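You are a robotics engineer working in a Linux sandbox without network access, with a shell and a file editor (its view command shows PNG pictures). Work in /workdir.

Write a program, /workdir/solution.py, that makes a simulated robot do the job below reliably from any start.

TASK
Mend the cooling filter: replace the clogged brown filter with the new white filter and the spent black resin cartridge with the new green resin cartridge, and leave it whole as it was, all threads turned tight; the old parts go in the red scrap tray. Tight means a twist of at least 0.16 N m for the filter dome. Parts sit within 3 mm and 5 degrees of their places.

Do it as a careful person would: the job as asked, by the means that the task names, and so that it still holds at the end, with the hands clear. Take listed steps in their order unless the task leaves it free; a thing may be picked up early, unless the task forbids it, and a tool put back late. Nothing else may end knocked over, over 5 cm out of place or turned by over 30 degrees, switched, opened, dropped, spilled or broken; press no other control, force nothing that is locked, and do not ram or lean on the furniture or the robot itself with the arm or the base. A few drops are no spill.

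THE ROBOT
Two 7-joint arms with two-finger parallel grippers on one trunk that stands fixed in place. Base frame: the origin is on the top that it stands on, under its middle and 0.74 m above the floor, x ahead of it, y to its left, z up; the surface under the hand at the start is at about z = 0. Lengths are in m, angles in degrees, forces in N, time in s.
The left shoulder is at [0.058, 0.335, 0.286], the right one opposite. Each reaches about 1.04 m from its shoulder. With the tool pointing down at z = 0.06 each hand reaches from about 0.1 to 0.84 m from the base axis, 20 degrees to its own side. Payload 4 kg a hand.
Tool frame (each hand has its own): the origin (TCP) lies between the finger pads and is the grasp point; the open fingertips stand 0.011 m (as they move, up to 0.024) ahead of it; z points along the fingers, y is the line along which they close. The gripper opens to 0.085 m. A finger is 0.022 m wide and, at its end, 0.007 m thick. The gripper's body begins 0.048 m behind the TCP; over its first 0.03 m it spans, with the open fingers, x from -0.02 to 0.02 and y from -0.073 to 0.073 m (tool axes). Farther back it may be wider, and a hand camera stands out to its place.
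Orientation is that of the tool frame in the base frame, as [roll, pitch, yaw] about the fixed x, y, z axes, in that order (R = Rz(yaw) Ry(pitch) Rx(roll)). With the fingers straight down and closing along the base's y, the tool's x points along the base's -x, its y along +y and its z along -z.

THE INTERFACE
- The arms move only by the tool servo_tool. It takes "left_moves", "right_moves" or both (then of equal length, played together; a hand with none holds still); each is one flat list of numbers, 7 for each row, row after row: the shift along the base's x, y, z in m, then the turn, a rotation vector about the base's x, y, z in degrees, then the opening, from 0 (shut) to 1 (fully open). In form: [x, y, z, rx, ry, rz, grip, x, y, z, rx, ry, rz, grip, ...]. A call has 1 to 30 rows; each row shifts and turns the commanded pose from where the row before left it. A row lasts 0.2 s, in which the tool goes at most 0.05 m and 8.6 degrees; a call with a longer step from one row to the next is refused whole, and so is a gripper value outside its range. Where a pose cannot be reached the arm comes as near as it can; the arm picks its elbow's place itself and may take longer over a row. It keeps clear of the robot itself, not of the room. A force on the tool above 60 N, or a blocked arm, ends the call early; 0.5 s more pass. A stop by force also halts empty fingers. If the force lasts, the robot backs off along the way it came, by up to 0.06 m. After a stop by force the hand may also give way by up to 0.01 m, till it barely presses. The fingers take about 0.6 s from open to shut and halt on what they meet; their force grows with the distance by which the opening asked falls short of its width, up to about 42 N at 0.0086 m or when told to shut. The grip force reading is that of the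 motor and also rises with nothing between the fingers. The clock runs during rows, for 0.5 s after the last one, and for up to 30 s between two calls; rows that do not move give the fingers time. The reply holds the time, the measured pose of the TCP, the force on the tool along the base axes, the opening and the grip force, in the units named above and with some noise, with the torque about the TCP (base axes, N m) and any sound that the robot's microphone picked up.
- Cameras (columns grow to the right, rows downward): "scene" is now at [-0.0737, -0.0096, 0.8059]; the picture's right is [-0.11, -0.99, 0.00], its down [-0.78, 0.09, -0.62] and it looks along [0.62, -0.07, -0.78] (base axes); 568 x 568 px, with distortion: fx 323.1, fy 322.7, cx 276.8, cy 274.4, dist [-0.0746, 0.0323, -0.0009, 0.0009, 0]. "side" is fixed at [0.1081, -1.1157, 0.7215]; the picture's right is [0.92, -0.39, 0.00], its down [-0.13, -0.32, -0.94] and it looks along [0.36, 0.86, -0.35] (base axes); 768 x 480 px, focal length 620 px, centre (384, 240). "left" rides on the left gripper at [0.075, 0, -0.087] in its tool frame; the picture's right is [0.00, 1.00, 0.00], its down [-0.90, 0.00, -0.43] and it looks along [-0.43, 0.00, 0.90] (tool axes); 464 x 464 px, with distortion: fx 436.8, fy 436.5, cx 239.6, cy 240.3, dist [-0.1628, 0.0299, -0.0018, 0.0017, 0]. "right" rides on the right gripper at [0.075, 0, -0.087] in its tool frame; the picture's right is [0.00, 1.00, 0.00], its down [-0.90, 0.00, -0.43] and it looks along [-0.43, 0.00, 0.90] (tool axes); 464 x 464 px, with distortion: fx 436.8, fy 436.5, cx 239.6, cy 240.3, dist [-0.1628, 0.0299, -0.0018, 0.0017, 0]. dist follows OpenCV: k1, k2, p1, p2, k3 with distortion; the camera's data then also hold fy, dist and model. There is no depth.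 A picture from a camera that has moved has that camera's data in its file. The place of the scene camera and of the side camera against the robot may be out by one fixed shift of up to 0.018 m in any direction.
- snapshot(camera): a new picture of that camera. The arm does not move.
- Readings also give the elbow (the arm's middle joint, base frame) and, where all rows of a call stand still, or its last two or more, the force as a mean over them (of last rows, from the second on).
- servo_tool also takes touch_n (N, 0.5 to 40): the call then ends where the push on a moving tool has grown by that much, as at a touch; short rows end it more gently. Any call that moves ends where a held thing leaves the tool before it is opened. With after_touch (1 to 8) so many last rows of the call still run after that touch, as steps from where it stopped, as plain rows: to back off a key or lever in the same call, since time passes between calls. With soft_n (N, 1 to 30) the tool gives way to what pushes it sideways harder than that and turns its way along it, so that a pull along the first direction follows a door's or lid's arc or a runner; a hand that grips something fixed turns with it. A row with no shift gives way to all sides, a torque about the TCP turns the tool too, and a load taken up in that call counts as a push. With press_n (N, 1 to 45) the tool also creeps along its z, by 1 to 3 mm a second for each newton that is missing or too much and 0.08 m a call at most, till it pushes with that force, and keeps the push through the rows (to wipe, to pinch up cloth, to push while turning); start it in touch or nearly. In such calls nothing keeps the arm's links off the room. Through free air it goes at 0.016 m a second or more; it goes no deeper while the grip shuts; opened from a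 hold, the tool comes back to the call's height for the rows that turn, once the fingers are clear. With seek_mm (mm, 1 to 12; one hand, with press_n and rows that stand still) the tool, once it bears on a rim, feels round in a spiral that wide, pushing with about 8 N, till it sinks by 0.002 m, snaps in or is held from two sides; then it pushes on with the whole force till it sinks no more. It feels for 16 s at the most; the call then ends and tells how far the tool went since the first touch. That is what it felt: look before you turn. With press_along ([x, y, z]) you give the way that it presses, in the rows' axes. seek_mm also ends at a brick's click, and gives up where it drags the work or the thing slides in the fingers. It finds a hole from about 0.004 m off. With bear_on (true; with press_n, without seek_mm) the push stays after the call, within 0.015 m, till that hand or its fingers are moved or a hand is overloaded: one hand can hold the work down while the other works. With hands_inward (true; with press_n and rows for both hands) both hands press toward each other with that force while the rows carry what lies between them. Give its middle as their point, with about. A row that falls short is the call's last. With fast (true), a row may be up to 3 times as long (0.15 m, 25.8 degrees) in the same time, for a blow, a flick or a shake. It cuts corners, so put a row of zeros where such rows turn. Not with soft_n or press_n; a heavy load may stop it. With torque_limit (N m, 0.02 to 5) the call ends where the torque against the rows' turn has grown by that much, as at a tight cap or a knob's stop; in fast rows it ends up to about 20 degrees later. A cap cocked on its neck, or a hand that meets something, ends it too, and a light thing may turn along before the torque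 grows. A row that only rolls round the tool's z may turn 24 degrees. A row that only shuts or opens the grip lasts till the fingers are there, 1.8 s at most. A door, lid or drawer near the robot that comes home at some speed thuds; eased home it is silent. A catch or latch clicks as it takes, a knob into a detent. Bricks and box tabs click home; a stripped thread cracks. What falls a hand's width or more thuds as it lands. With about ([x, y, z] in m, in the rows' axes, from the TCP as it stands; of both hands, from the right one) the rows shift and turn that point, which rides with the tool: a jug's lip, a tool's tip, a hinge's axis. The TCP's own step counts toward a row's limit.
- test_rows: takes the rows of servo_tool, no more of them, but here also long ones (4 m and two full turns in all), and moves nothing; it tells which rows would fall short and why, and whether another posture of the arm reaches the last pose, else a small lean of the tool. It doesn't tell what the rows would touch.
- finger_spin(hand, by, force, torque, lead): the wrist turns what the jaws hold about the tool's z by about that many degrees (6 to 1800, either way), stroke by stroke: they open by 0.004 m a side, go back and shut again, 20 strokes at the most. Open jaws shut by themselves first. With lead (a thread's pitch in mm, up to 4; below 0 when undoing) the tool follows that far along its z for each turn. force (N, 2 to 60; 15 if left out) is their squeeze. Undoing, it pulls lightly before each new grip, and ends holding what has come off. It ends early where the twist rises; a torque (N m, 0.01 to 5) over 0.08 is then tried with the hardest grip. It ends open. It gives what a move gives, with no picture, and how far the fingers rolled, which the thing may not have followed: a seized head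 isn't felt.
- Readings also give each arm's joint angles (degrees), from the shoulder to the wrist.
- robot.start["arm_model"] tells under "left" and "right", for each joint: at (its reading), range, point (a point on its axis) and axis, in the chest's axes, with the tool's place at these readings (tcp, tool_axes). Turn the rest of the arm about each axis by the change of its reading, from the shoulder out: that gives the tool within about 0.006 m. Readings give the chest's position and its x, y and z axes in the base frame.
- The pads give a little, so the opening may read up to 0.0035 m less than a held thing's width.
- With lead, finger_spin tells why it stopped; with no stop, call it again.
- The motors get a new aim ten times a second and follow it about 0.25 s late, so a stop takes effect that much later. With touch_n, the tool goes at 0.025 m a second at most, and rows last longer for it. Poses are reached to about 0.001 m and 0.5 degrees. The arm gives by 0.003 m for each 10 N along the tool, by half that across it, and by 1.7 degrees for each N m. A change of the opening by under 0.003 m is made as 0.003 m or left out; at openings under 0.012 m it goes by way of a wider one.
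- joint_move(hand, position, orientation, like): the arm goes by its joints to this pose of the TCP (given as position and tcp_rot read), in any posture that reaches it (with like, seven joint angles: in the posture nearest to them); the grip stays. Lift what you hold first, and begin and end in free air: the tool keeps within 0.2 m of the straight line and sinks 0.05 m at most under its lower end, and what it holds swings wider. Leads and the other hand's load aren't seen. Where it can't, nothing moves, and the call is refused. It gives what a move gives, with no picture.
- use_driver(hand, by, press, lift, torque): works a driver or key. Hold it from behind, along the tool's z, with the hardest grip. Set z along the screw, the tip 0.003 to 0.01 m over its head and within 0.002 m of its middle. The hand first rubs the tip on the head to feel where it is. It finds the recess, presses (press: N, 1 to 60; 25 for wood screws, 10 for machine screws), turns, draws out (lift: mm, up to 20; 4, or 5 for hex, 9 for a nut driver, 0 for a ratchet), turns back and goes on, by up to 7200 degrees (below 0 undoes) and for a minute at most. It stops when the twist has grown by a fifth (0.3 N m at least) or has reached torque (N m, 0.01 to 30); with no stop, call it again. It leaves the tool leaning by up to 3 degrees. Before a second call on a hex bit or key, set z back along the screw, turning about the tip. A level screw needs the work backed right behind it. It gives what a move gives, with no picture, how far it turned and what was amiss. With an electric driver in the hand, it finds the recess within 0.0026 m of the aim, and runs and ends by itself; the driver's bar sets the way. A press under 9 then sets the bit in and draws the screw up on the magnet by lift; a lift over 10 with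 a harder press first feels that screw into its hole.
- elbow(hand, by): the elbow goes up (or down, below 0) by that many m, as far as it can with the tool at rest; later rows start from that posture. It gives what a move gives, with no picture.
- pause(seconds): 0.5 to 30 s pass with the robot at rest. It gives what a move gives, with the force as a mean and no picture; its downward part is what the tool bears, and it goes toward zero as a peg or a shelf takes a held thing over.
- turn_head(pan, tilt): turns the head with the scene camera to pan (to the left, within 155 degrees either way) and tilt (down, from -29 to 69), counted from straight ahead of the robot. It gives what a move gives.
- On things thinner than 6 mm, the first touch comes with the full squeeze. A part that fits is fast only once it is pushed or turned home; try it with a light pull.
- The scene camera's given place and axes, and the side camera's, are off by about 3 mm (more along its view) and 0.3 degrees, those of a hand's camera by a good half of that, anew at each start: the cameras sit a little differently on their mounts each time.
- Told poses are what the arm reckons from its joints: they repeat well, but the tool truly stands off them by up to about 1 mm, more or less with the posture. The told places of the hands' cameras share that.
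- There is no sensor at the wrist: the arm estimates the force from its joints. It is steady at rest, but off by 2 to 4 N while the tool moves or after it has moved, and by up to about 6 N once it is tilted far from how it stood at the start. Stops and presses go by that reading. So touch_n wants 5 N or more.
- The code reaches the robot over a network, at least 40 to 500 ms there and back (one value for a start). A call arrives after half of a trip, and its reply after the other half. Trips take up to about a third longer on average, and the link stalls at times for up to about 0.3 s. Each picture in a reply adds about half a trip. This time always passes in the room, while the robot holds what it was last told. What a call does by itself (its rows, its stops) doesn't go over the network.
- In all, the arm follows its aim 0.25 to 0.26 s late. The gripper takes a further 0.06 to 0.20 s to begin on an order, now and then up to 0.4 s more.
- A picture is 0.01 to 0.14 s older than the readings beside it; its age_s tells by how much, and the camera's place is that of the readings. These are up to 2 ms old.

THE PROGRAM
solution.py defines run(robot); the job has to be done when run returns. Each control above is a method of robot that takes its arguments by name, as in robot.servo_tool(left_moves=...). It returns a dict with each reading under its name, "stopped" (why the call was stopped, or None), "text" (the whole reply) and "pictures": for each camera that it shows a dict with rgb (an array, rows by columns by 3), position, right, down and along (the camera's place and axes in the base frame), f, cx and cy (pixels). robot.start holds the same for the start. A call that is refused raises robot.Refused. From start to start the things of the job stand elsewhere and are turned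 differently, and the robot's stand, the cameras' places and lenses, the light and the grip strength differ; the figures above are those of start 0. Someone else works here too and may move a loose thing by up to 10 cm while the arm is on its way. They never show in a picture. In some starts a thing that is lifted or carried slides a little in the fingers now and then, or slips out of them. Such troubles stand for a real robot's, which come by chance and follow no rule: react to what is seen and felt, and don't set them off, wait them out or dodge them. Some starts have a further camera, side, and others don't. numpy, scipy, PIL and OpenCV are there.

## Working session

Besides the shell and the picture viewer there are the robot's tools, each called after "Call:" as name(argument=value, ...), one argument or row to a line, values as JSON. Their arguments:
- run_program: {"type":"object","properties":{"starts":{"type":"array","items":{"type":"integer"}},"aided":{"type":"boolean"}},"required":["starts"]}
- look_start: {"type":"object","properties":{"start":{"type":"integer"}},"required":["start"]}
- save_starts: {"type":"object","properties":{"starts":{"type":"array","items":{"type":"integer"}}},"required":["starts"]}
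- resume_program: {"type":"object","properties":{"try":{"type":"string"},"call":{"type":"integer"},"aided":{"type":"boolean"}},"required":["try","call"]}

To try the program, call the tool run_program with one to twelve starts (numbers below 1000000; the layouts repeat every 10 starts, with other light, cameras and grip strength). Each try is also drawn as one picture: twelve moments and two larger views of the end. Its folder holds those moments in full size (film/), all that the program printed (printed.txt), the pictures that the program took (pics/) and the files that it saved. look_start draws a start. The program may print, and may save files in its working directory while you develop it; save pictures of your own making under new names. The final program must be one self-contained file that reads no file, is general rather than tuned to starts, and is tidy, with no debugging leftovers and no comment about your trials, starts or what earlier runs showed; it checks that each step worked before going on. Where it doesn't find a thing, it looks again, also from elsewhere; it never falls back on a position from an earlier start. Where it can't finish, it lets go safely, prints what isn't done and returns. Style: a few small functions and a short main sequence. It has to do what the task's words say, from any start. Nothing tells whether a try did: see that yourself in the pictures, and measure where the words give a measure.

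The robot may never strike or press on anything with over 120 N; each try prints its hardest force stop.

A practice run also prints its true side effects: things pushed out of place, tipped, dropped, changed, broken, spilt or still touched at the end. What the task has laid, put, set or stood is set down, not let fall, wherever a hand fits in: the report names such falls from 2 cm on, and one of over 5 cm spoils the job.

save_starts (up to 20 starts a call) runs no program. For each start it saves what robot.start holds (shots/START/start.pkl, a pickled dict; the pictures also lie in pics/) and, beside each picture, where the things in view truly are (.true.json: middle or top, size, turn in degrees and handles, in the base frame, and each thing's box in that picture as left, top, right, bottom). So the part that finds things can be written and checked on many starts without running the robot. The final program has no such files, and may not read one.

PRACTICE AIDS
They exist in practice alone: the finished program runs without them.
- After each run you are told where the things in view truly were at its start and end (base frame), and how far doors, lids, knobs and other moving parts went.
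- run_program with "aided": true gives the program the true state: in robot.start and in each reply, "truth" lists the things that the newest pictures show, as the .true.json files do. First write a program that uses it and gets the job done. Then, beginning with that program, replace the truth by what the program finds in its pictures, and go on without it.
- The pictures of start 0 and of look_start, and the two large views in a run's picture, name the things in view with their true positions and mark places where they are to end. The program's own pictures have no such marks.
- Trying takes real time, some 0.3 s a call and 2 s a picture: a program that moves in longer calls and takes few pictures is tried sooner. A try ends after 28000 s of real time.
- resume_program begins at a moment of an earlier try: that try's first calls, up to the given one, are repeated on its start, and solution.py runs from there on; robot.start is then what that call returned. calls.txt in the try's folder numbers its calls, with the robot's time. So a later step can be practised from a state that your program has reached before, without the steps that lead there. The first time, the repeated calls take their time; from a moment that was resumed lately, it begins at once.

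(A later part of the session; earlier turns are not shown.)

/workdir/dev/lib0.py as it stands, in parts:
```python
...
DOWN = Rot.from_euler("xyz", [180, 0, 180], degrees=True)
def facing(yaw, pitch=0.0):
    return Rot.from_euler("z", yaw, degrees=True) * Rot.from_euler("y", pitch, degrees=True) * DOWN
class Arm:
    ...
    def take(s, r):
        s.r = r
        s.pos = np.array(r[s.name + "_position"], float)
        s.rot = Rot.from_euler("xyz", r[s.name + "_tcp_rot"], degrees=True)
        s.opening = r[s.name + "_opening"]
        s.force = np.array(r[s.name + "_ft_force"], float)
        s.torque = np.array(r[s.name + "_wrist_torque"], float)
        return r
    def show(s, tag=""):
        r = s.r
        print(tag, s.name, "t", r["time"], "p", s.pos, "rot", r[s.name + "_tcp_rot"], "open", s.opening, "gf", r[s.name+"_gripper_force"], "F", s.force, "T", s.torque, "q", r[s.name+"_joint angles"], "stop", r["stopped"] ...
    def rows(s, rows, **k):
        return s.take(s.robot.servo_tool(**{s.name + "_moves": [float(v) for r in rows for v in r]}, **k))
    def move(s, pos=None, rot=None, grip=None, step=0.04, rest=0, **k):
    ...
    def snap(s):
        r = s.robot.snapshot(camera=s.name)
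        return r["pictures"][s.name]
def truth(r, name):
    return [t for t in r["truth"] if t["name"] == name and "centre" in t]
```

```bash
cd /workdir; ls runs/002_start0 runs/002_start0/pics; cat runs/002_start0/calls.txt; head -30 runs/002_start0/printed.txt | cut -c1-400; cat > dev/mont.py <<'EOF'
import sys
from PIL import Image, ImageDraw
def mont(files, out, cols=3, scale=1.0):
    ims=[Image.open(f).convert('RGB') for f in files]
    ims=[m.resize((int(m.width*scale),int(m.height*scale)),Image.LANCZOS) for m in ims]
    w=max(m.width for m in ims);h=max(m.height for m in ims)
    W=Image.new('RGB',(w*min(cols,len(ims)),h*((len(ims)+cols-1)//cols)))
    for i,m in enumerate(ims):
        ImageDraw.Draw(m).text((3,3),'/'.join(files[i].split('/')[-3:]),fill=(255,0,255))
        W.paste(m,(w*(i%cols),h*(i//cols)))
    W.save(out)
if __name__=='__main__':
    mont(sys.argv[4:],sys.argv[1],int(sys.argv[2]),float(sys.argv[3]))
EOF
python3 dev/mont.py tmp/a.png 3 1.2 $(ls runs/002_start0/pics/*right.png | tail -6)
```

```text
runs/002_start0:
calls.txt
film
film.png
pics
printed.txt
solution.py

runs/002_start0/pics:
000_left.json
000_left.png
000_right.json
000_right.png
000_scene.json
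000_scene.png
000_side.json
000_side.png
003_right.json
003_right.png
005_right.json
005_right.png
008_right.json
008_right.png
011_right.json
011_right.png
013_right.json
013_right.png
016_right.json
016_right.png
1 1.6 s servo_tool
2 3.3 s servo_tool
3 3.3 s snapshot
4 4.5 s servo_tool
5 4.6 s snapshot
6 5.4 s servo_tool
7 5.5 s snapshot
8 6.7 s servo_tool
9 8.5 s servo_tool
10 8.6 s snapshot
11 9.5 s servo_tool
12 9.6 s snapshot
13 10.4 s servo_tool
14 10.5 s snapshot
15 12.1 s servo_tool
dict_keys(['stopped', 'text', 'time', 'left_position', 'left_tcp_rot', 'left_ft_force', 'left_wrist_torque', 'left_opening', 'left_gripper_force', 'left_joint angles', 'left_elbow', 'right_position', 'right_tcp_rot', 'right_ft_force', 'right_wrist_torque', 'right_opening', 'right_gripper_force', 'right_joint angles', 'right_elbow', 'chest position', 'chest axes', 'head pan, tilt', 'truth', 'pictur
[{'name': 'cooling filter block', 'centre': [0.486, -0.047, 0.074], 'size': [0.236, 0.1, 0.147], 'yaw': 112.0, 'tilt': 0, 'foot_top_z': [0.0, 0.147]}, {'name': 'new white filter', 'centre': [0.466, -0.336, 0.047], 'size': [0.037, 0.037, 0.085], 'yaw': 68.0, 'tilt': 0, 'foot_top_z': [0.004, 0.089]}, {'name': 'new green resin cartridge', 'centre': [0.493, -0.269, 0.047], 'size': [0.037, 0.037, 0.085
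 left t 1.6 p [0.4201 0.3301 0.35  ] rot [-179.8, 0.1, 179.9] open 0.0852 gf 0.0 F [-0.3 -1.3  0.3] T [ 0.35 -0.16 -0.05] q [-50.2, 14.8, -63.6, 90.1, 13.1, 83.2, 165.9] stop None
time: 1.6
left_position: [0.4201, 0.3301, 0.35]
left_tcp_rot: [-179.8, 0.1, 179.9]
left_ft_force: [-0.3, -1.3, 0.3]
left_wrist_torque: [0.35, -0.16, -0.05]
left_opening: 0.0852
left_gripper_force: 0.0
left_joint angles: [-50.2, 14.8, -63.6, 90.1, 13.1, 83.2, 165.9]
left_elbow: [0.1179, 0.414, 0.6939]
right_position: [0.4036, -0.2197, 0.362]
right_tcp_rot: [179.9, 0.0, -179.9]
right_ft_force: [0.0, 0.1, 0.0]
right_wrist_torque: [-0.03, 0.0, 0.02]
right_opening: 0.0852
right_gripper_force: 0.0
right_joint angles: [-37.2, 19.3, -75.1, 87.9, 18.5, 87.1, 142.1]
right_elbow: [0.1601, -0.418, 0.685]
left joints allow a turn about the tool's z of: [60.0, -350.0]
chest position: [-0.0002, -0.0002, 0.2859]
chest axes: [[1.0, 0.0, 0.0], [0.0, 1.0, 0.0], [0.0, 0.0, 1.0]]
head pan, tilt: [-6.3, 51.5]
dict_keys(['stopped', 'text', 'time', 'left_position', 'left_tcp_rot', 'left_ft_force', 'left_wrist_torque', 'left_opening', 'left_gripper_force', 'left_joint angles', 'left_elbow', 'right_position', 'right_tcp_rot', 'right_ft_force', 'right_wrist_torque', 'right_opening', 'right_gripper_force', 'right_joint angles', 'right_elbow', "left joints allow a turn about the tool's z of", 'chest position'
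 right t 3.3 p [ 0.478  -0.0501  0.3295] rot [-179.9, 0.0, -179.9] open 0.0852 gf 0.0 F [ 0.1 -0.2 -1. ] T [-0.11  0.06 -0.08] q [5.0, 37.6, -59.6, 65.9, 31.8, 92.5, 123.0] stop None
 right t 4.5 p [ 0.4777 -0.0498  0.2396] rot [179.7, 0.0, -158.1] open 0.0852 gf 0.0 F [ 0.2  1.8 -1.7] T [-0.45 -0.02  0.04] q [1.4, 43.3, -62.8, 78.5, 37.9, 80.5, 138.5] stop None
 right t 5.4 p [ 0.4782 -0.0502  0.2014] rot [-179.6, -0.2, -158.0] open 0.0852 gf 0.0 F [0.1 0.2 0.3] T [-0.07  0.05 -0.12] q [1.7, 46.0, -62.0, 82.2, 41.0, 76.6, 135.9] stop None
 right t 8.5 p [ 0.464  -0.101   0.2895] rot [180.0, -35.3, -180.0] open 0.0852 gf 0.1 F [1.1 1.9 0.4] T [-0.25  0.21  0.33] q [8.4, 52.9, -39.7, 45.5, 8.4, 117.3, 139.2] stop None
 right t 9.5 p [ 0.4634 -0.1     0.2893] rot [179.9, -35.8, -179.9] open 0.0852 gf 0.1 F [-0.3  2.  -0.1] T [-0.21 -0.06  0.24] q [11.4, 51.3, -29.7, 45.3, 2.3, 117.4, 143.4] stop None
```

View /workdir/tmp/a.png

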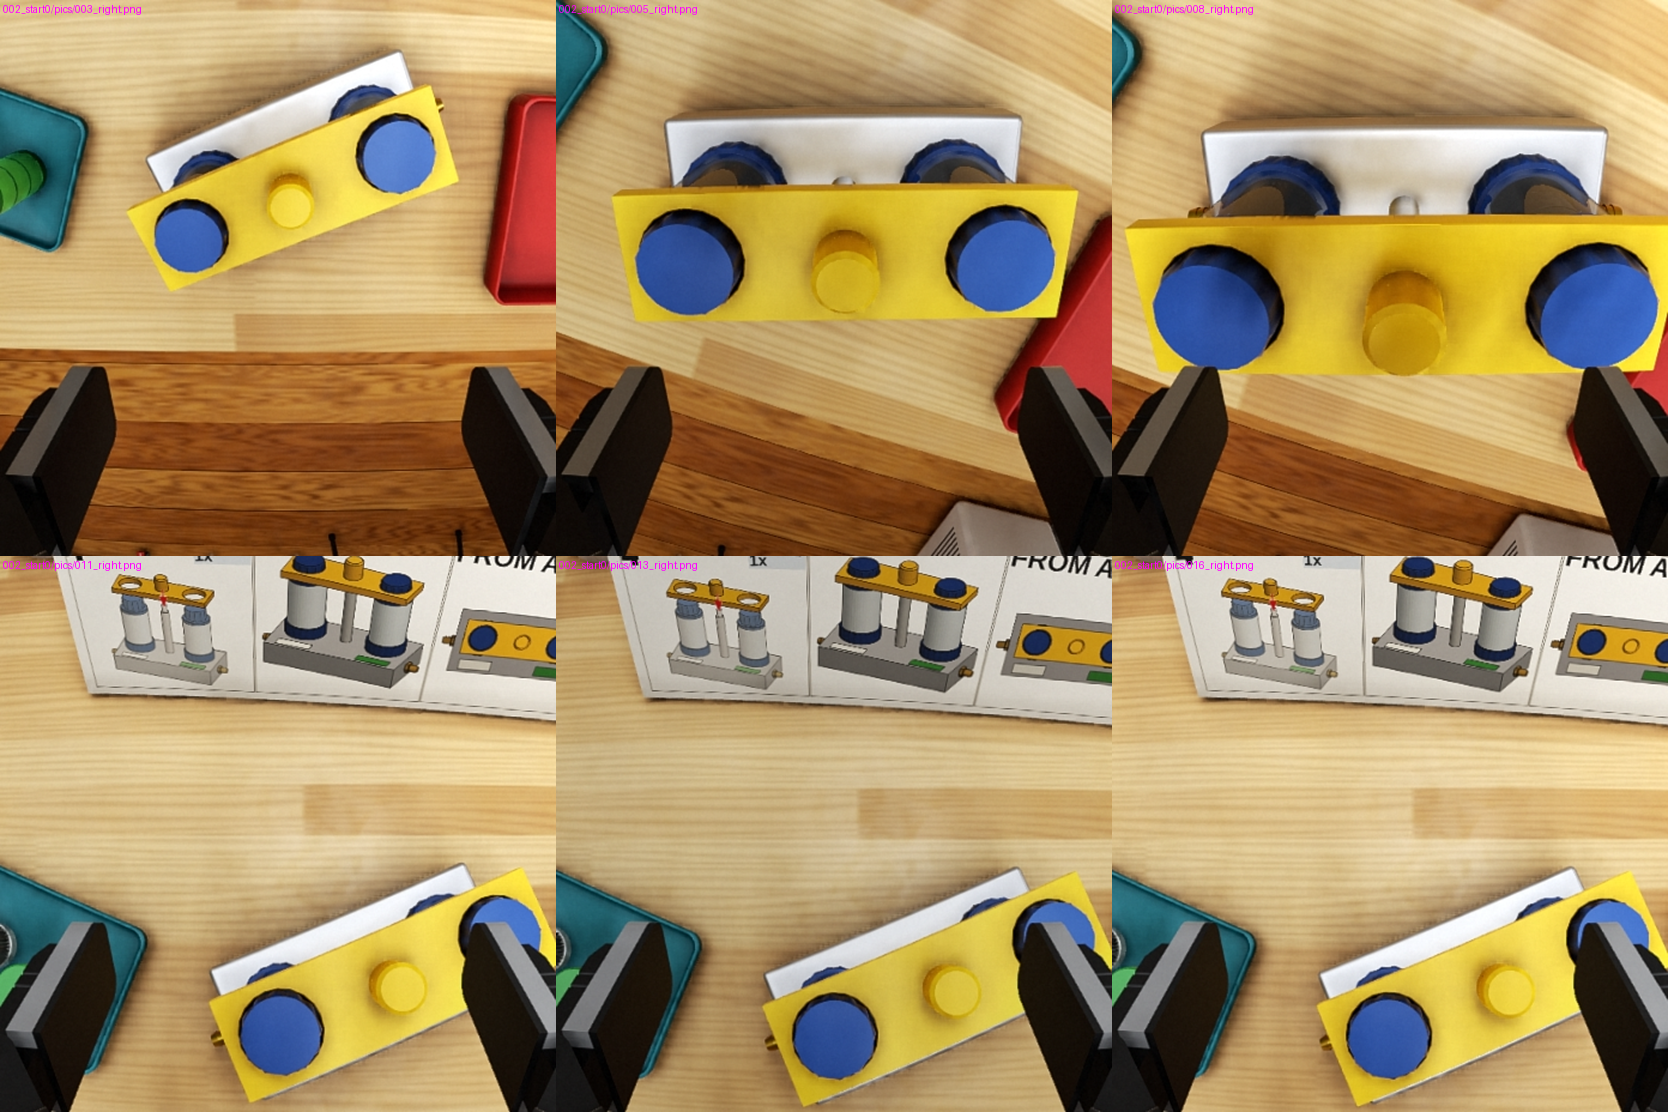

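```bash
cd /workdir; cat > dev/e2.py <<'EOF'
def run(robot):
    R, L = Arm(robot, "right"), Arm(robot, "left")
    L.move([0.42, 0.36, 0.35], DOWN)
    bar = np.array(truth(robot.start, "yellow locking bar")[0]["centre"]); yaw = truth(robot.start, "yellow locking bar")[0]["yaw"]
    R.move([0.35, -0.06, 0.33], facing(-90)); R.move([0.35, -0.06, 0.27], facing(-179)); R.show()
    R.move([0.36, -0.06, 0.25], Rot.from_euler("y", 25, degrees=True) * facing(-179)); R.show(); R.snap()
    R.move([0.35, -0.06, 0.30], facing(-179)); R.move(None, facing(-90))
    R.move([bar[0], bar[1], 0.24], facing(yaw - 90), grip=0.5); R.show(); R.snap()
    R.move([bar[0], bar[1], 0.166], facing(yaw - 90), rest=2, step=0.02); R.show(); R.snap()
    R.move(grip=0.0, rest=3); R.show("closed"); R.snap()
    for i in range(6):
        R.rows([[0,0,0.003,0,0,0,0],[0]*7,[0]*7]); R.show("lift")
    R.snap()
    R.move(R.pos + [0,0,0.03], rest=2); R.show(); R.snap()
    R.move(R.pos + [0,0,0.05], rest=2); R.show(); R.snap()
    R.move([0.33,-0.30,0.24], facing(0), rest=2); R.show()
    R.move([0.33,-0.30,0.05], facing(0), rest=2); R.show(); R.snap()
    R.move([0.33,-0.30,0.02], touch_n=6, step=0.005); R.show("touch"); print(R.r["text"]); R.snap()
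    R.move(grip=0.6, rest=3); R.show(); R.snap()
    R.move([0.33,-0.30,0.25], rest=2); R.snap()
    R.move([bar[0], bar[1], 0.24], facing(yaw - 90), grip=1); R.show(); R.snap()
    R.move([bar[0]-0.08, bar[1], 0.2], facing(yaw - 90,-30), grip=1); R.show(); R.snap()
    print(R.r["truth"])
EOF
cat dev/lib0.py dev/e2.py > solution.py
```

```text
(no output)
```

Call:
run_program(
  starts=[0],
  aided=true,
)

```text
start 0: the program ran to its end; ended at 47 s after 37 calls; force stops 1, the hardest at 81 N; side effects: none; picture: runs/003_start0/film.png
truly, at the start (base frame, m): cooling filter block middle [0.486, -0.047, 0.074], turned 112.0 degrees; new white filter middle [0.466, -0.336, 0.047], turned 68.0 degrees; new green resin cartridge middle [0.493, -0.269, 0.047], turned 68.0 degrees; filter dome middle [0.501, -0.105, 0.095], turned 112.0 degrees; filter dome middle [0.455, 0.006, 0.095], turned 112.0 degrees; yellow locking bar middle [0.478, -0.05, 0.148], turned 112.0 degrees; clogged brown filter middle [0.501, -0.105, 0.081], turned 112.0 degrees; spent black resin cartridge middle [0.455, 0.006, 0.081], turned 112.0 degrees; red scrap tray top [0.516, 0.221, 0.004], turned 91.0 degrees; red scrap tray middle [0.516, 0.221, 0.018], turned 91.0 degrees; spares tray middle [0.48, -0.302, 0.007], turned 68.0 degrees; cooling filter leaflet middle [0.17, -0.056, 0.133], turned 87.0 degrees
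truly, at the end (base frame, m): cooling filter block middle [0.326, -0.303, 0.074], turned 91.0 degrees; new white filter middle [0.466, -0.336, 0.047], turned 68.0 degrees; new green resin cartridge middle [0.492, -0.271, 0.047], turned 73.0 degrees; filter dome middle [0.319, -0.363, 0.095], turned 91.0 degrees; filter dome middle [0.317, -0.243, 0.095], turned 94.0 degrees; yellow locking bar middle [0.354, -0.302, 0.135], turned 91.0 degrees; clogged brown filter middle [0.32, -0.363, 0.081], turned 96.0 degrees; spent black resin cartridge middle [0.316, -0.243, 0.081], turned 90.0 degrees; red scrap tray top [0.516, 0.221, 0.004], turned 91.0 degrees; cooling filter leaflet middle [0.17, -0.056, 0.133], turned 87.0 degrees; spares tray middle [0.48, -0.302, 0.007], turned 68.0 degrees; red scrap tray middle [0.516, 0.221, 0.018], turned 91.0 degrees
6.3, 51.5]
stops so far: 1, the hardest at 81 N
stopped in row 2 (right hand): the force on the tool changed by as much as was asked; the commanded pose now lies on the row's line, as far along as the tool got
 right t 39.8 p [ 0.3459 -0.2999  0.1684] rot [-178.0, 1.0, 179.9] open 0.0508 gf 0.0 F [ 0.7  2.2 -0.5] T [-0.18 -0.16  0.1 ] q [-51.1, 31.1, -81.6, 125.3, 40.4, 57.2, 125.9] stop None
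 right t 44.4 p [ 0.4791 -0.0498  0.2409] rot [-179.7, 0.2, -158.0] open 0.0852 gf 0.0 F [ 0.9  1.  -1.9] T [-0.29 -0.03  0.13] q [0.4, 45.8, -68.2, 78.2, 42.5, 83.3, 135.3] stop None
 right t 46.9 p [ 0.3974 -0.0499  0.1997] rot [179.8, 29.9, -158.0] open 0.0852 gf 0.0 F [ 1.4  0.6 -1.4] T [-0.12  0.02 -0.25] q [-2.0, 23.7, -65.0, 124.6, 70.6, 39.9, 90.5] stop None
[{'name': 'cooling filter block', 'centre': [0.326, -0.303, 0.074], 'size': [0.236, 0.1, 0.147], 'yaw': 91.0, 'tilt': 0, 'foot_top_z': [0.0, 0.147]}, {'name': 'new white filter', 'centre': [0.466, -0.336, 0.047], 'size': [0.037, 0.037, 0.085], 'yaw': 68.0, 'tilt': 0, 'foot_top_z': [0.004, 0.089]}, {'name': 'new green resin cartridge', 'centre': [0.492, -0.271, 0.047], 'size': [0.037, 0.037, 0.085], 'yaw': 73.0, 'tilt': 0, 'foot_top_z': [0.004, 0.089]}, {'name': 'filter dome', 'centre': [0.319, -0.363, 0.095], 'size': [0.058, 0.058, 0.113], 'yaw': 91.0, 'tilt': 0, 'foot_top_z': [0.038, 0.151]}, {'name': 'filter dome', 'centre': [0.317, -0.243, 0.095], 'size': [0.058, 0.058, 0.113], 'yaw': 94.0, 'tilt': 0, 'foot_top_z': [0.038, 0.151]}, {'name': 'yellow locking bar', 'centre': [0.354, -0.302, 0.135], 'size': [0.176, 0.054, 0.034], 'yaw': 91.0, 'tilt': 75, 'foot_top_z': [0.105, 0.166]}, {'name': 'clogged brown filter', 'centre': [0.32, -0.363, 0.081], 'size': [0.037, 0.037, 0.085], 'yaw': 96.0, 'tilt': 0, 'foot_top_z': [0.038, 0.123]}, {'name': 'spent black resin cartridge', 'centre': [0.316, -0.243, 0.081], 'size': [0.037, 0.037, 0.085], 'yaw': 90.0, 'tilt': 0, 'foot_top_z': [0.038, 0.123]}, {'name': 'red scrap tray', 'top': [0.516, 0.221, 0.004], 'size': [0.188, 0.158], 'yaw': 91.0}, {'name': 'cooling filter leaflet', 'centre': [0.17, -0.056, 0.133], 'size': [0.42, 0.193, 0.265], 'yaw': 87.0, 'tilt': 0, 'foot_top_z':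 [0.0, 0.265]}, {'name': 'spares tray', 'centre': [0.48, -0.302, 0.007], 'size': [0.16, 0.12, 0.014], 'yaw': 68.0, 'tilt': 0, 'foot_top_z': [0.0, 0.014]}, {'name': 'red scrap tray', 'centre': [0.516, 0.221, 0.018], 'size': [0.2, 0.17, 0.035], 'yaw': 91.0, 'tilt': 0, 'foot_top_z': [0.0, 0.035]}]
```

```bash
cd /workdir; grep '^ right' runs/003_start0/printed.txt | cut -c1-220; python3 dev/mont.py tmp/a.png 4 1 $(ls runs/003_start0/pics/*right.png | tail -n +2)
```

```text
 right t 7.6 p [ 0.3496 -0.0597  0.2709] rot [180.0, -0.2, 1.0] open 0.0852 gf 0.1 F [ 0.7  1.1 -1.3] T [-0.25  0.02  0.01] q [20.8, 16.4, -28.8, 96.4, 8.5, 69.2, -50.5] stop None
 right t 9.0 p [ 0.3599 -0.0604  0.2506] rot [-179.2, 25.0, 1.3] open 0.0852 gf 0.1 F [ 0.6  1.1 -0.9] T [-0.3   0.18  0.07] q [14.2, 34.2, -30.1, 80.2, -0.4, 88.1, -41.3] stop None
 right t 17.0 p [ 0.4777 -0.0492  0.2393] rot [-179.6, 0.1, -157.6] open 0.0428 gf 0.1 F [ 0.3  1.3 -1.3] T [-0.24  0.02 -0.03] q [0.2, 46.5, -69.5, 78.4, 43.5, 83.8, 134.8] stop None
 right t 18.8 p [ 0.478  -0.0505  0.1659] rot [179.9, 0.1, -158.3] open 0.0428 gf 0.1 F [ 0.5  0.4 -0.6] T [-0.12  0.08 -0.14] q [-0.1, 50.8, -65.8, 85.9, 47.3, 74.1, 130.8] stop None
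 right t 29.8 p [ 0.4776 -0.0505  0.2142] rot [179.8, -0.1, -158.3] open 0.024 gf 41.4 F [  0.6   1.5 -24.1] T [-0.35 -0.02 -0.14] q [-0.3, 47.6, -67.8, 81.2, 43.8, 80.0, 133.7] stop None
 right t 31.4 p [ 0.4778 -0.0501  0.2645] rot [179.9, -0.1, -158.3] open 0.024 gf 41.8 F [  0.1   0.9 -23.5] T [-0.32  0.22 -0.18] q [-0.1, 45.7, -71.2, 75.2, 42.6, 87.4, 135.4] stop None
 right t 34.8 p [ 0.3306 -0.2997  0.2393] rot [-180.0, 0.2, -180.0] open 0.024 gf 41.8 F [ -0.2   1.5 -23. ] T [-0.25 -0.09 -0.05] q [-66.1, 28.7, -98.8, 118.6, 30.7, 69.0, 134.2] stop None
 right t 36.1 p [ 0.3482 -0.2993  0.1689] rot [-177.9, 1.4, 179.9] open 0.024 gf 41.9 F [ 1.4 -0.3 -0.2] T [-0.03 -0.07  0.17] q [-50.8, 31.0, -81.5, 125.2, 40.6, 57.1, 125.7] stop stopped in row 4 (right hand): the forc
 right t 39.8 p [ 0.3459 -0.2999  0.1684] rot [-178.0, 1.0, 179.9] open 0.0508 gf 0.0 F [ 0.7  2.2 -0.5] T [-0.18 -0.16  0.1 ] q [-51.1, 31.1, -81.6, 125.3, 40.4, 57.2, 125.9] stop None
 right t 44.4 p [ 0.4791 -0.0498  0.2409] rot [-179.7, 0.2, -158.0] open 0.0852 gf 0.0 F [ 0.9  1.  -1.9] T [-0.29 -0.03  0.13] q [0.4, 45.8, -68.2, 78.2, 42.5, 83.3, 135.3] stop None
 right t 46.9 p [ 0.3974 -0.0499  0.1997] rot [179.8, 29.9, -158.0] open 0.0852 gf 0.0 F [ 1.4  0.6 -1.4] T [-0.12  0.02 -0.25] q [-2.0, 23.7, -65.0, 124.6, 70.6, 39.9, 90.5] stop None
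```

View /workdir/tmp/a.png

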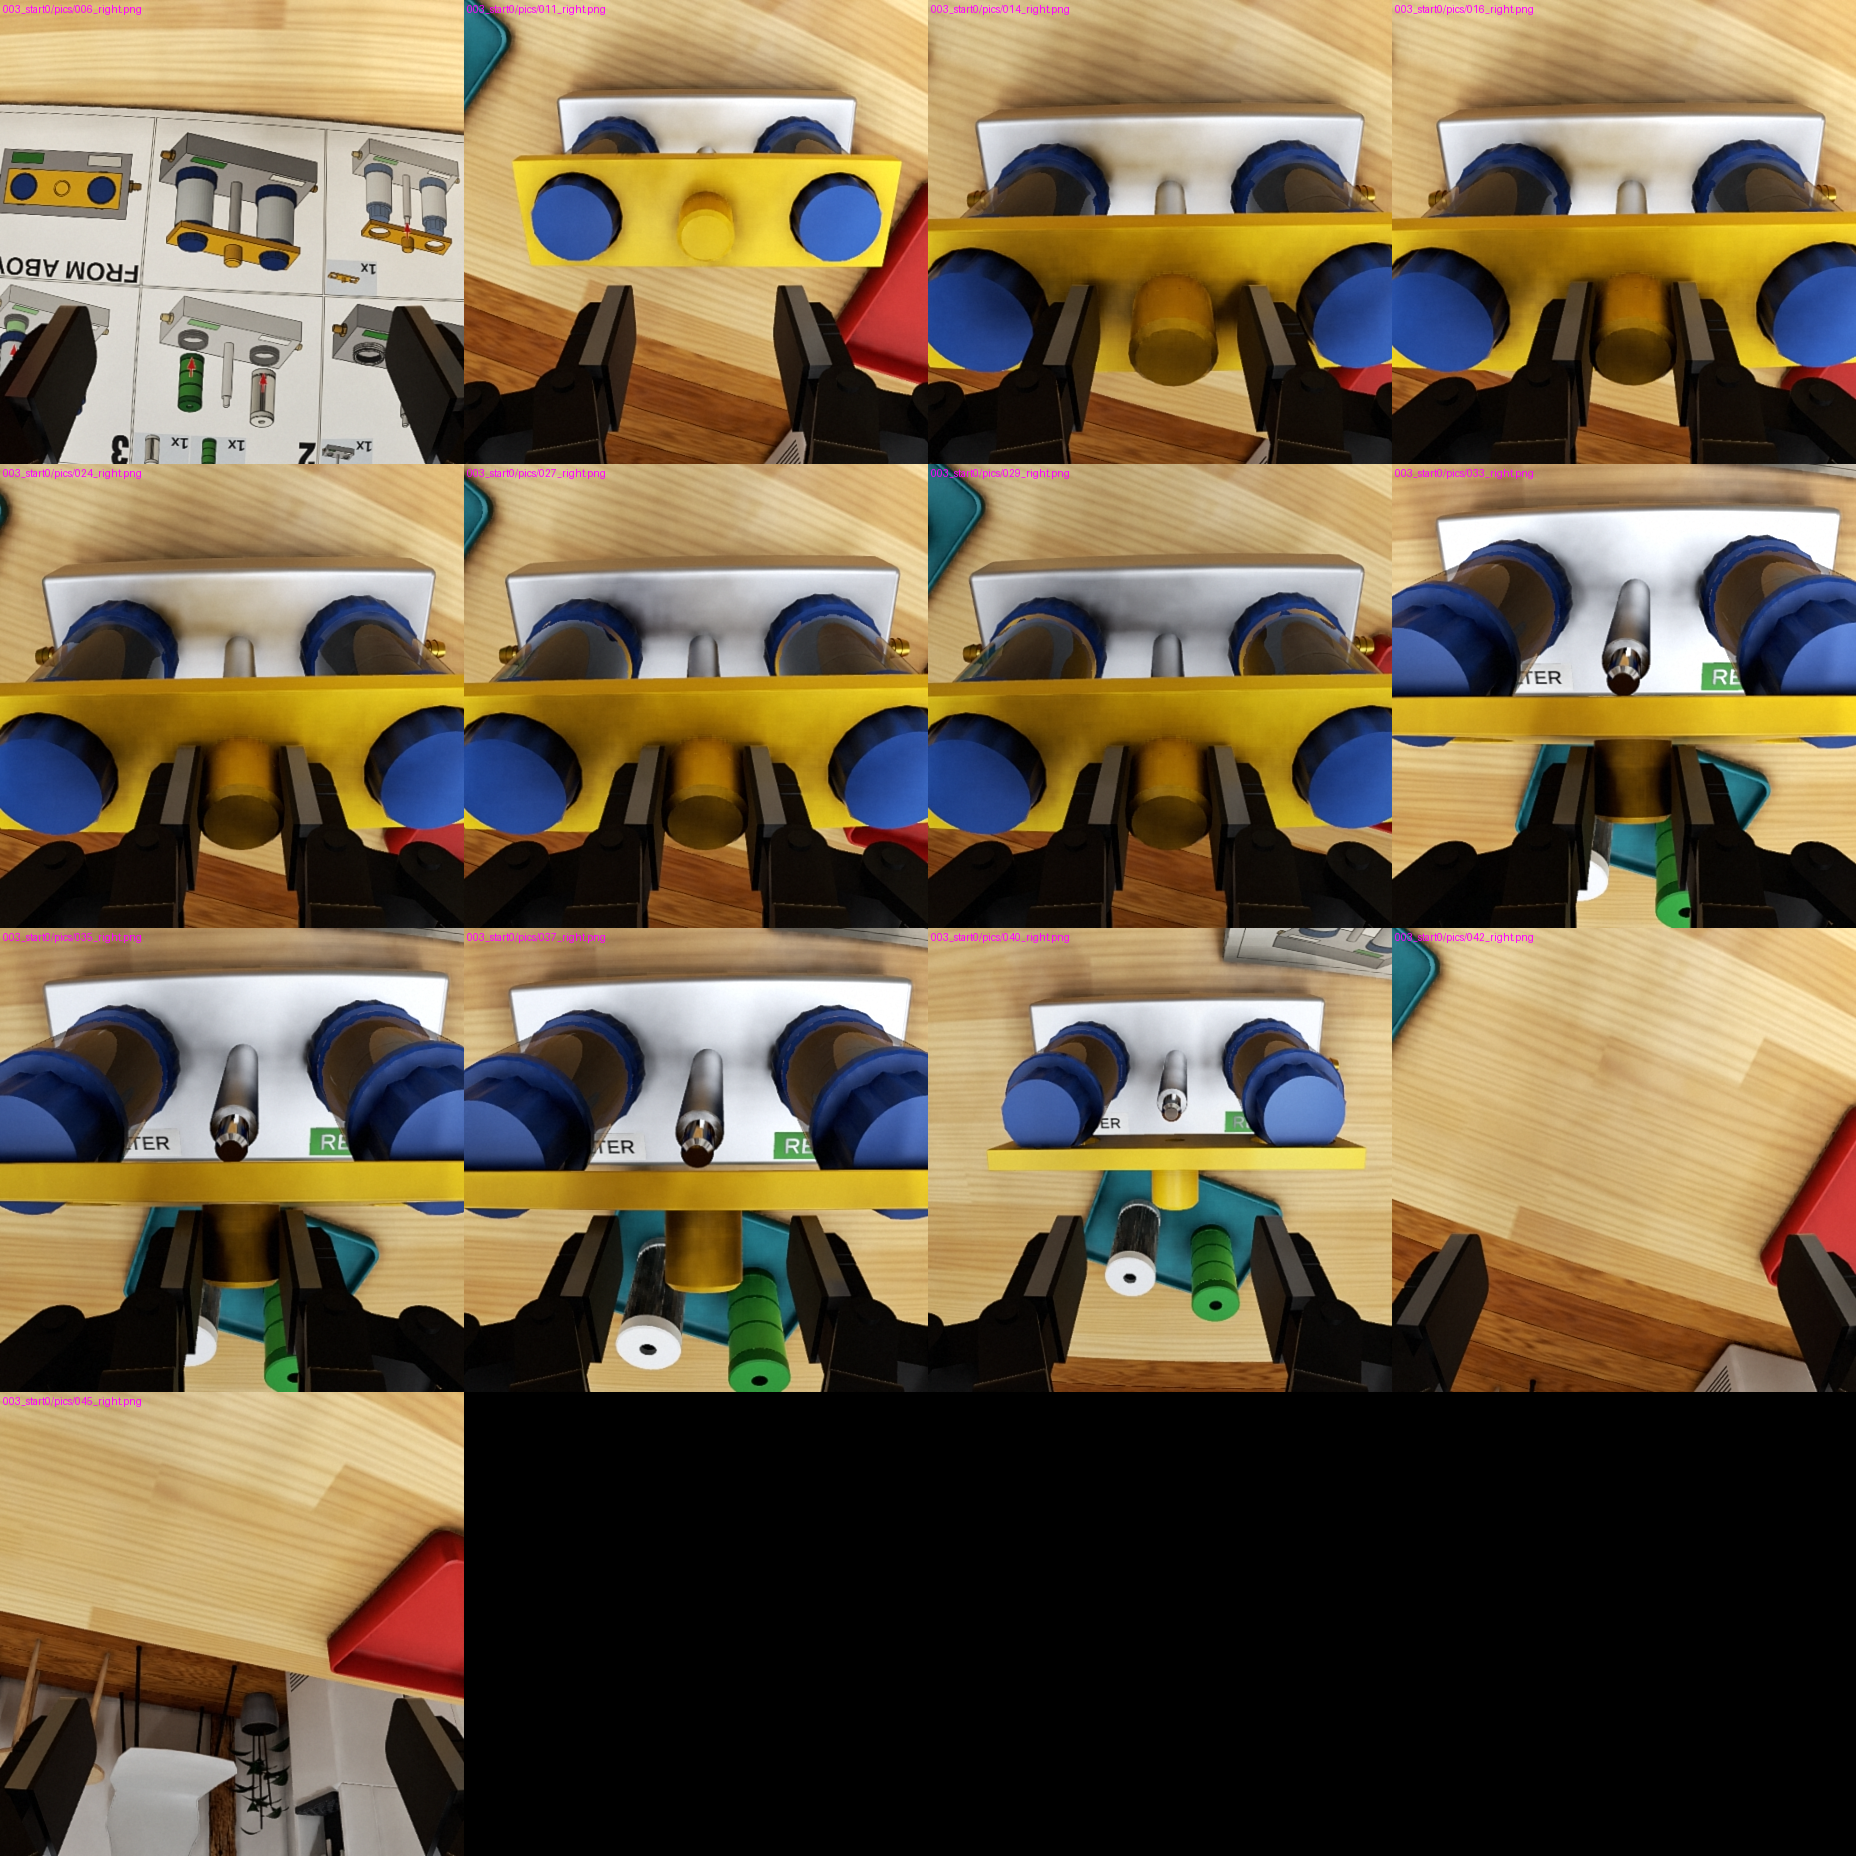

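```bash
cd /workdir; grep -E '^(lift|closed|touch) ' runs/003_start0/printed.txt | cut -c1-260; cat runs/003_start0/calls.txt | tr '\n' ';'; grep -iE "sound|click|thud" runs/003_start0/printed.txt | cut -c1-300
```

```text
closed right t 20.7 p [ 0.4776 -0.0493  0.1662] rot [179.7, 0.2, -158.3] open 0.024 gf 41.5 F [ 0.7  2.9 -0.7] T [-0.02  0.18 -0.16] q [-0.1, 50.8, -65.9, 85.9, 47.3, 74.0, 130.8] stop None
lift right t 21.9 p [ 0.4776 -0.0493  0.1662] rot [179.7, 0.2, -158.3] open 0.024 gf 41.9 F [ 2.7  4.6 -6.8] T [ 0.    0.1  -0.14] q [-0.1, 50.8, -65.9, 85.9, 47.2, 74.0, 130.8] stop None
lift right t 23.1 p [ 0.4775 -0.0494  0.1662] rot [179.7, 0.2, -158.3] open 0.024 gf 41.7 F [  3.3   5.6 -12.3] T [ 0.03  0.01 -0.15] q [-0.1, 50.8, -65.9, 86.0, 47.2, 73.9, 130.8] stop None
lift right t 24.2 p [ 0.4763 -0.051   0.1661] rot [179.8, -0.2, -158.1] open 0.024 gf 41.8 F [  2.7   3.5 -16.9] T [0.01 0.17 0.09] q [-0.2, 50.8, -65.9, 85.9, 47.0, 74.3, 131.1] stop None
lift right t 25.4 p [ 0.4769 -0.0512  0.1694] rot [179.9, -0.3, -158.4] open 0.024 gf 41.2 F [  0.    0.1 -23.9] T [-0.16 -0.06  0.02] q [-0.1, 50.6, -66.0, 85.4, 46.8, 74.9, 131.1] stop None
lift right t 27.3 p [ 0.4775 -0.0501  0.1805] rot [179.8, -0.2, -158.3] open 0.024 gf 42.1 F [ -0.1   1.1 -23.8] T [-0.12  0.11  0.03] q [-0.1, 49.9, -66.5, 84.3, 46.0, 76.1, 131.9] stop None
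lift right t 28.6 p [ 0.4781 -0.0503  0.1844] rot [179.8, -0.1, -158.3] open 0.024 gf 41.6 F [  0.2   1.3 -24.2] T [-0.27  0.17  0.11] q [-0.2, 49.7, -66.7, 84.0, 45.8, 76.5, 132.1] stop None
touch right t 37.2 p [ 0.3475 -0.2995  0.1681] rot [-178.0, 1.4, 179.8] open 0.024 gf 41.6 F [ 2.3  1.2 -0.9] T [-0.38 -0.15  0.1 ] q [-50.9, 31.0, -81.5, 125.4, 40.7, 56.8, 125.5] stop stopped in row 2 (right hand): the force on the tool changed by as much as
1 1.6 s servo_tool;2 4.5 s servo_tool;3 7.6 s servo_tool;4 9.0 s servo_tool;5 9.1 s snapshot;6 10.4 s servo_tool;7 13.4 s servo_tool;8 17.0 s servo_tool;9 17.0 s snapshot;10 18.8 s servo_tool;11 18.9 s snapshot;12 20.7 s servo_tool;13 20.7 s snapshot;14 21.9 s servo_tool;15 23.1 s servo_tool;16 24.2 s servo_tool;17 25.4 s servo_tool;18 27.3 s servo_tool;19 28.6 s servo_tool;20 28.6 s snapshot;21 29.8 s servo_tool;22 30.0 s snapshot;23 31.4 s servo_tool;24 31.4 s snapshot;25 34.8 s servo_tool;26 36.1 s servo_tool;27 36.1 s snapshot;28 37.2 s servo_tool;29 37.2 s snapshot;30 39.8 s servo_tool;31 39.8 s snapshot;32 41.4 s servo_tool;33 41.5 s snapshot;34 44.4 s servo_tool;35 44.5 s snapshot;36 46.9 s servo_tool;37 46.9 s snapshot;
```

View /workdir/runs/003_start0/film.png

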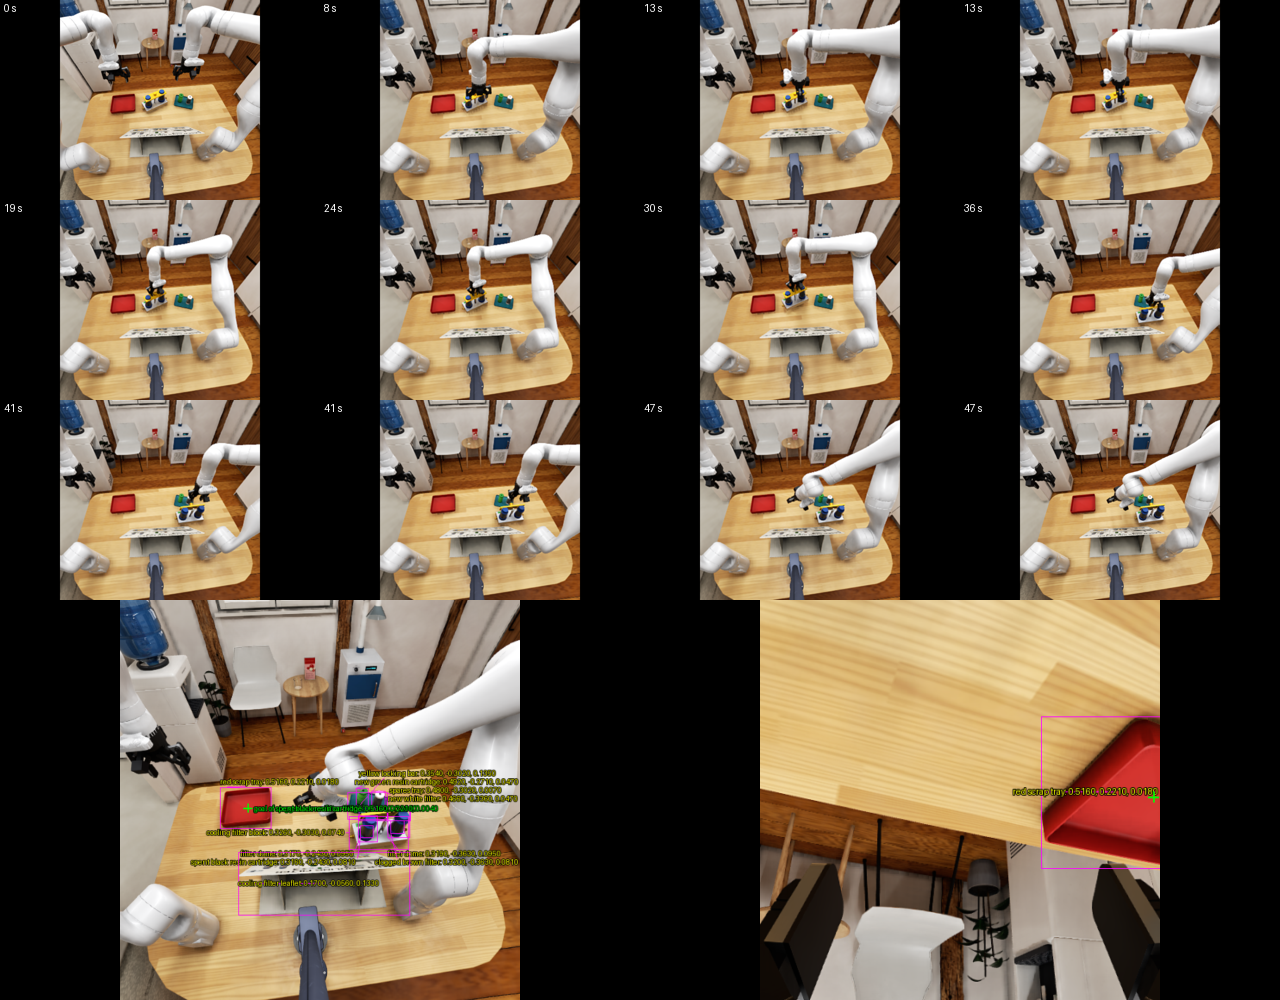

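```bash
cd /workdir; cat >> dev/lib0.py <<'EOF'
def aim(z, xhint):
    z = np.array(z, float); z /= np.linalg.norm(z)
    x = np.array(xhint, float); x -= z * (x @ z); x /= np.linalg.norm(x)
    return Rot.from_matrix(np.c_[x, np.cross(z, x), z])
def extra(r):
    return [l for l in r["text"].split("\n") if not l.startswith(("left_", "right_", "chest", "head", "time", "truth"))]
EOF
cat > dev/e3.py <<'EOF'
def run(robot):
    R, L = Arm(robot, "right"), Arm(robot, "left")
    T = robot.start
    bar = np.array(truth(T, "yellow locking bar")[0]["centre"]); yaw = truth(T, "yellow locking bar")[0]["yaw"]
    u = np.array([np.cos(np.radians(yaw)), np.sin(np.radians(yaw)), 0])
    dl = bar + 0.06 * u; dl[2] = 0.085
    az = np.radians(np.clip(yaw, 70, 95)); a = np.array([np.cos(az), np.sin(az), 0])
    z = -a * np.cos(np.radians(20)) - np.array([0, 0, np.sin(np.radians(20))])
    rot = aim(z, [0, 0, 1])
    L.move(dl - 0.10 * z + [0, 0, 0.12], facing(np.degrees(az) - 180)); L.show("L0")
    L.move(dl - 0.10 * z + [0, 0, 0.05], rot); L.show("L1"); print(extra(L.r))
    L.move(dl - 0.07 * z, rot); L.show("L2"); L.snap()
    R.move([bar[0], bar[1], 0.24], facing(yaw - 90), grip=0.5); R.show(); R.snap()
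    L.move(dl - 0.005 * z, rot, step=0.02, rest=2); L.show("L3"); print(extra(L.r))
    L.move(grip=0, rest=2); L.show("L4"); 
    R.move([bar[0], bar[1], 0.166], facing(yaw - 90), rest=2, step=0.02); R.show(); print(extra(R.r))
    R.move(grip=0.0, rest=2); R.show("closed"); R.snap(); L.snap()
    L.rows([[0]*7]*5, press_n=20, press_along=[0, 0, -1], bear_on=True); L.show("press"); print(extra(L.r))
    for i in range(12):
        R.rows([[0,0,0.002,0,0,0,0],[0]*7,[0]*7]); R.show("lift"); L.take(R.r); print("     L", L.pos, L.force, extra(R.r))
        if abs(R.force[2]) < 4 and i > 3: break
    R.snap(); L.snap()
    robot.snapshot(camera="scene")
EOF
cat dev/lib0.py dev/e3.py > solution.py
```

```text
(no output)
```

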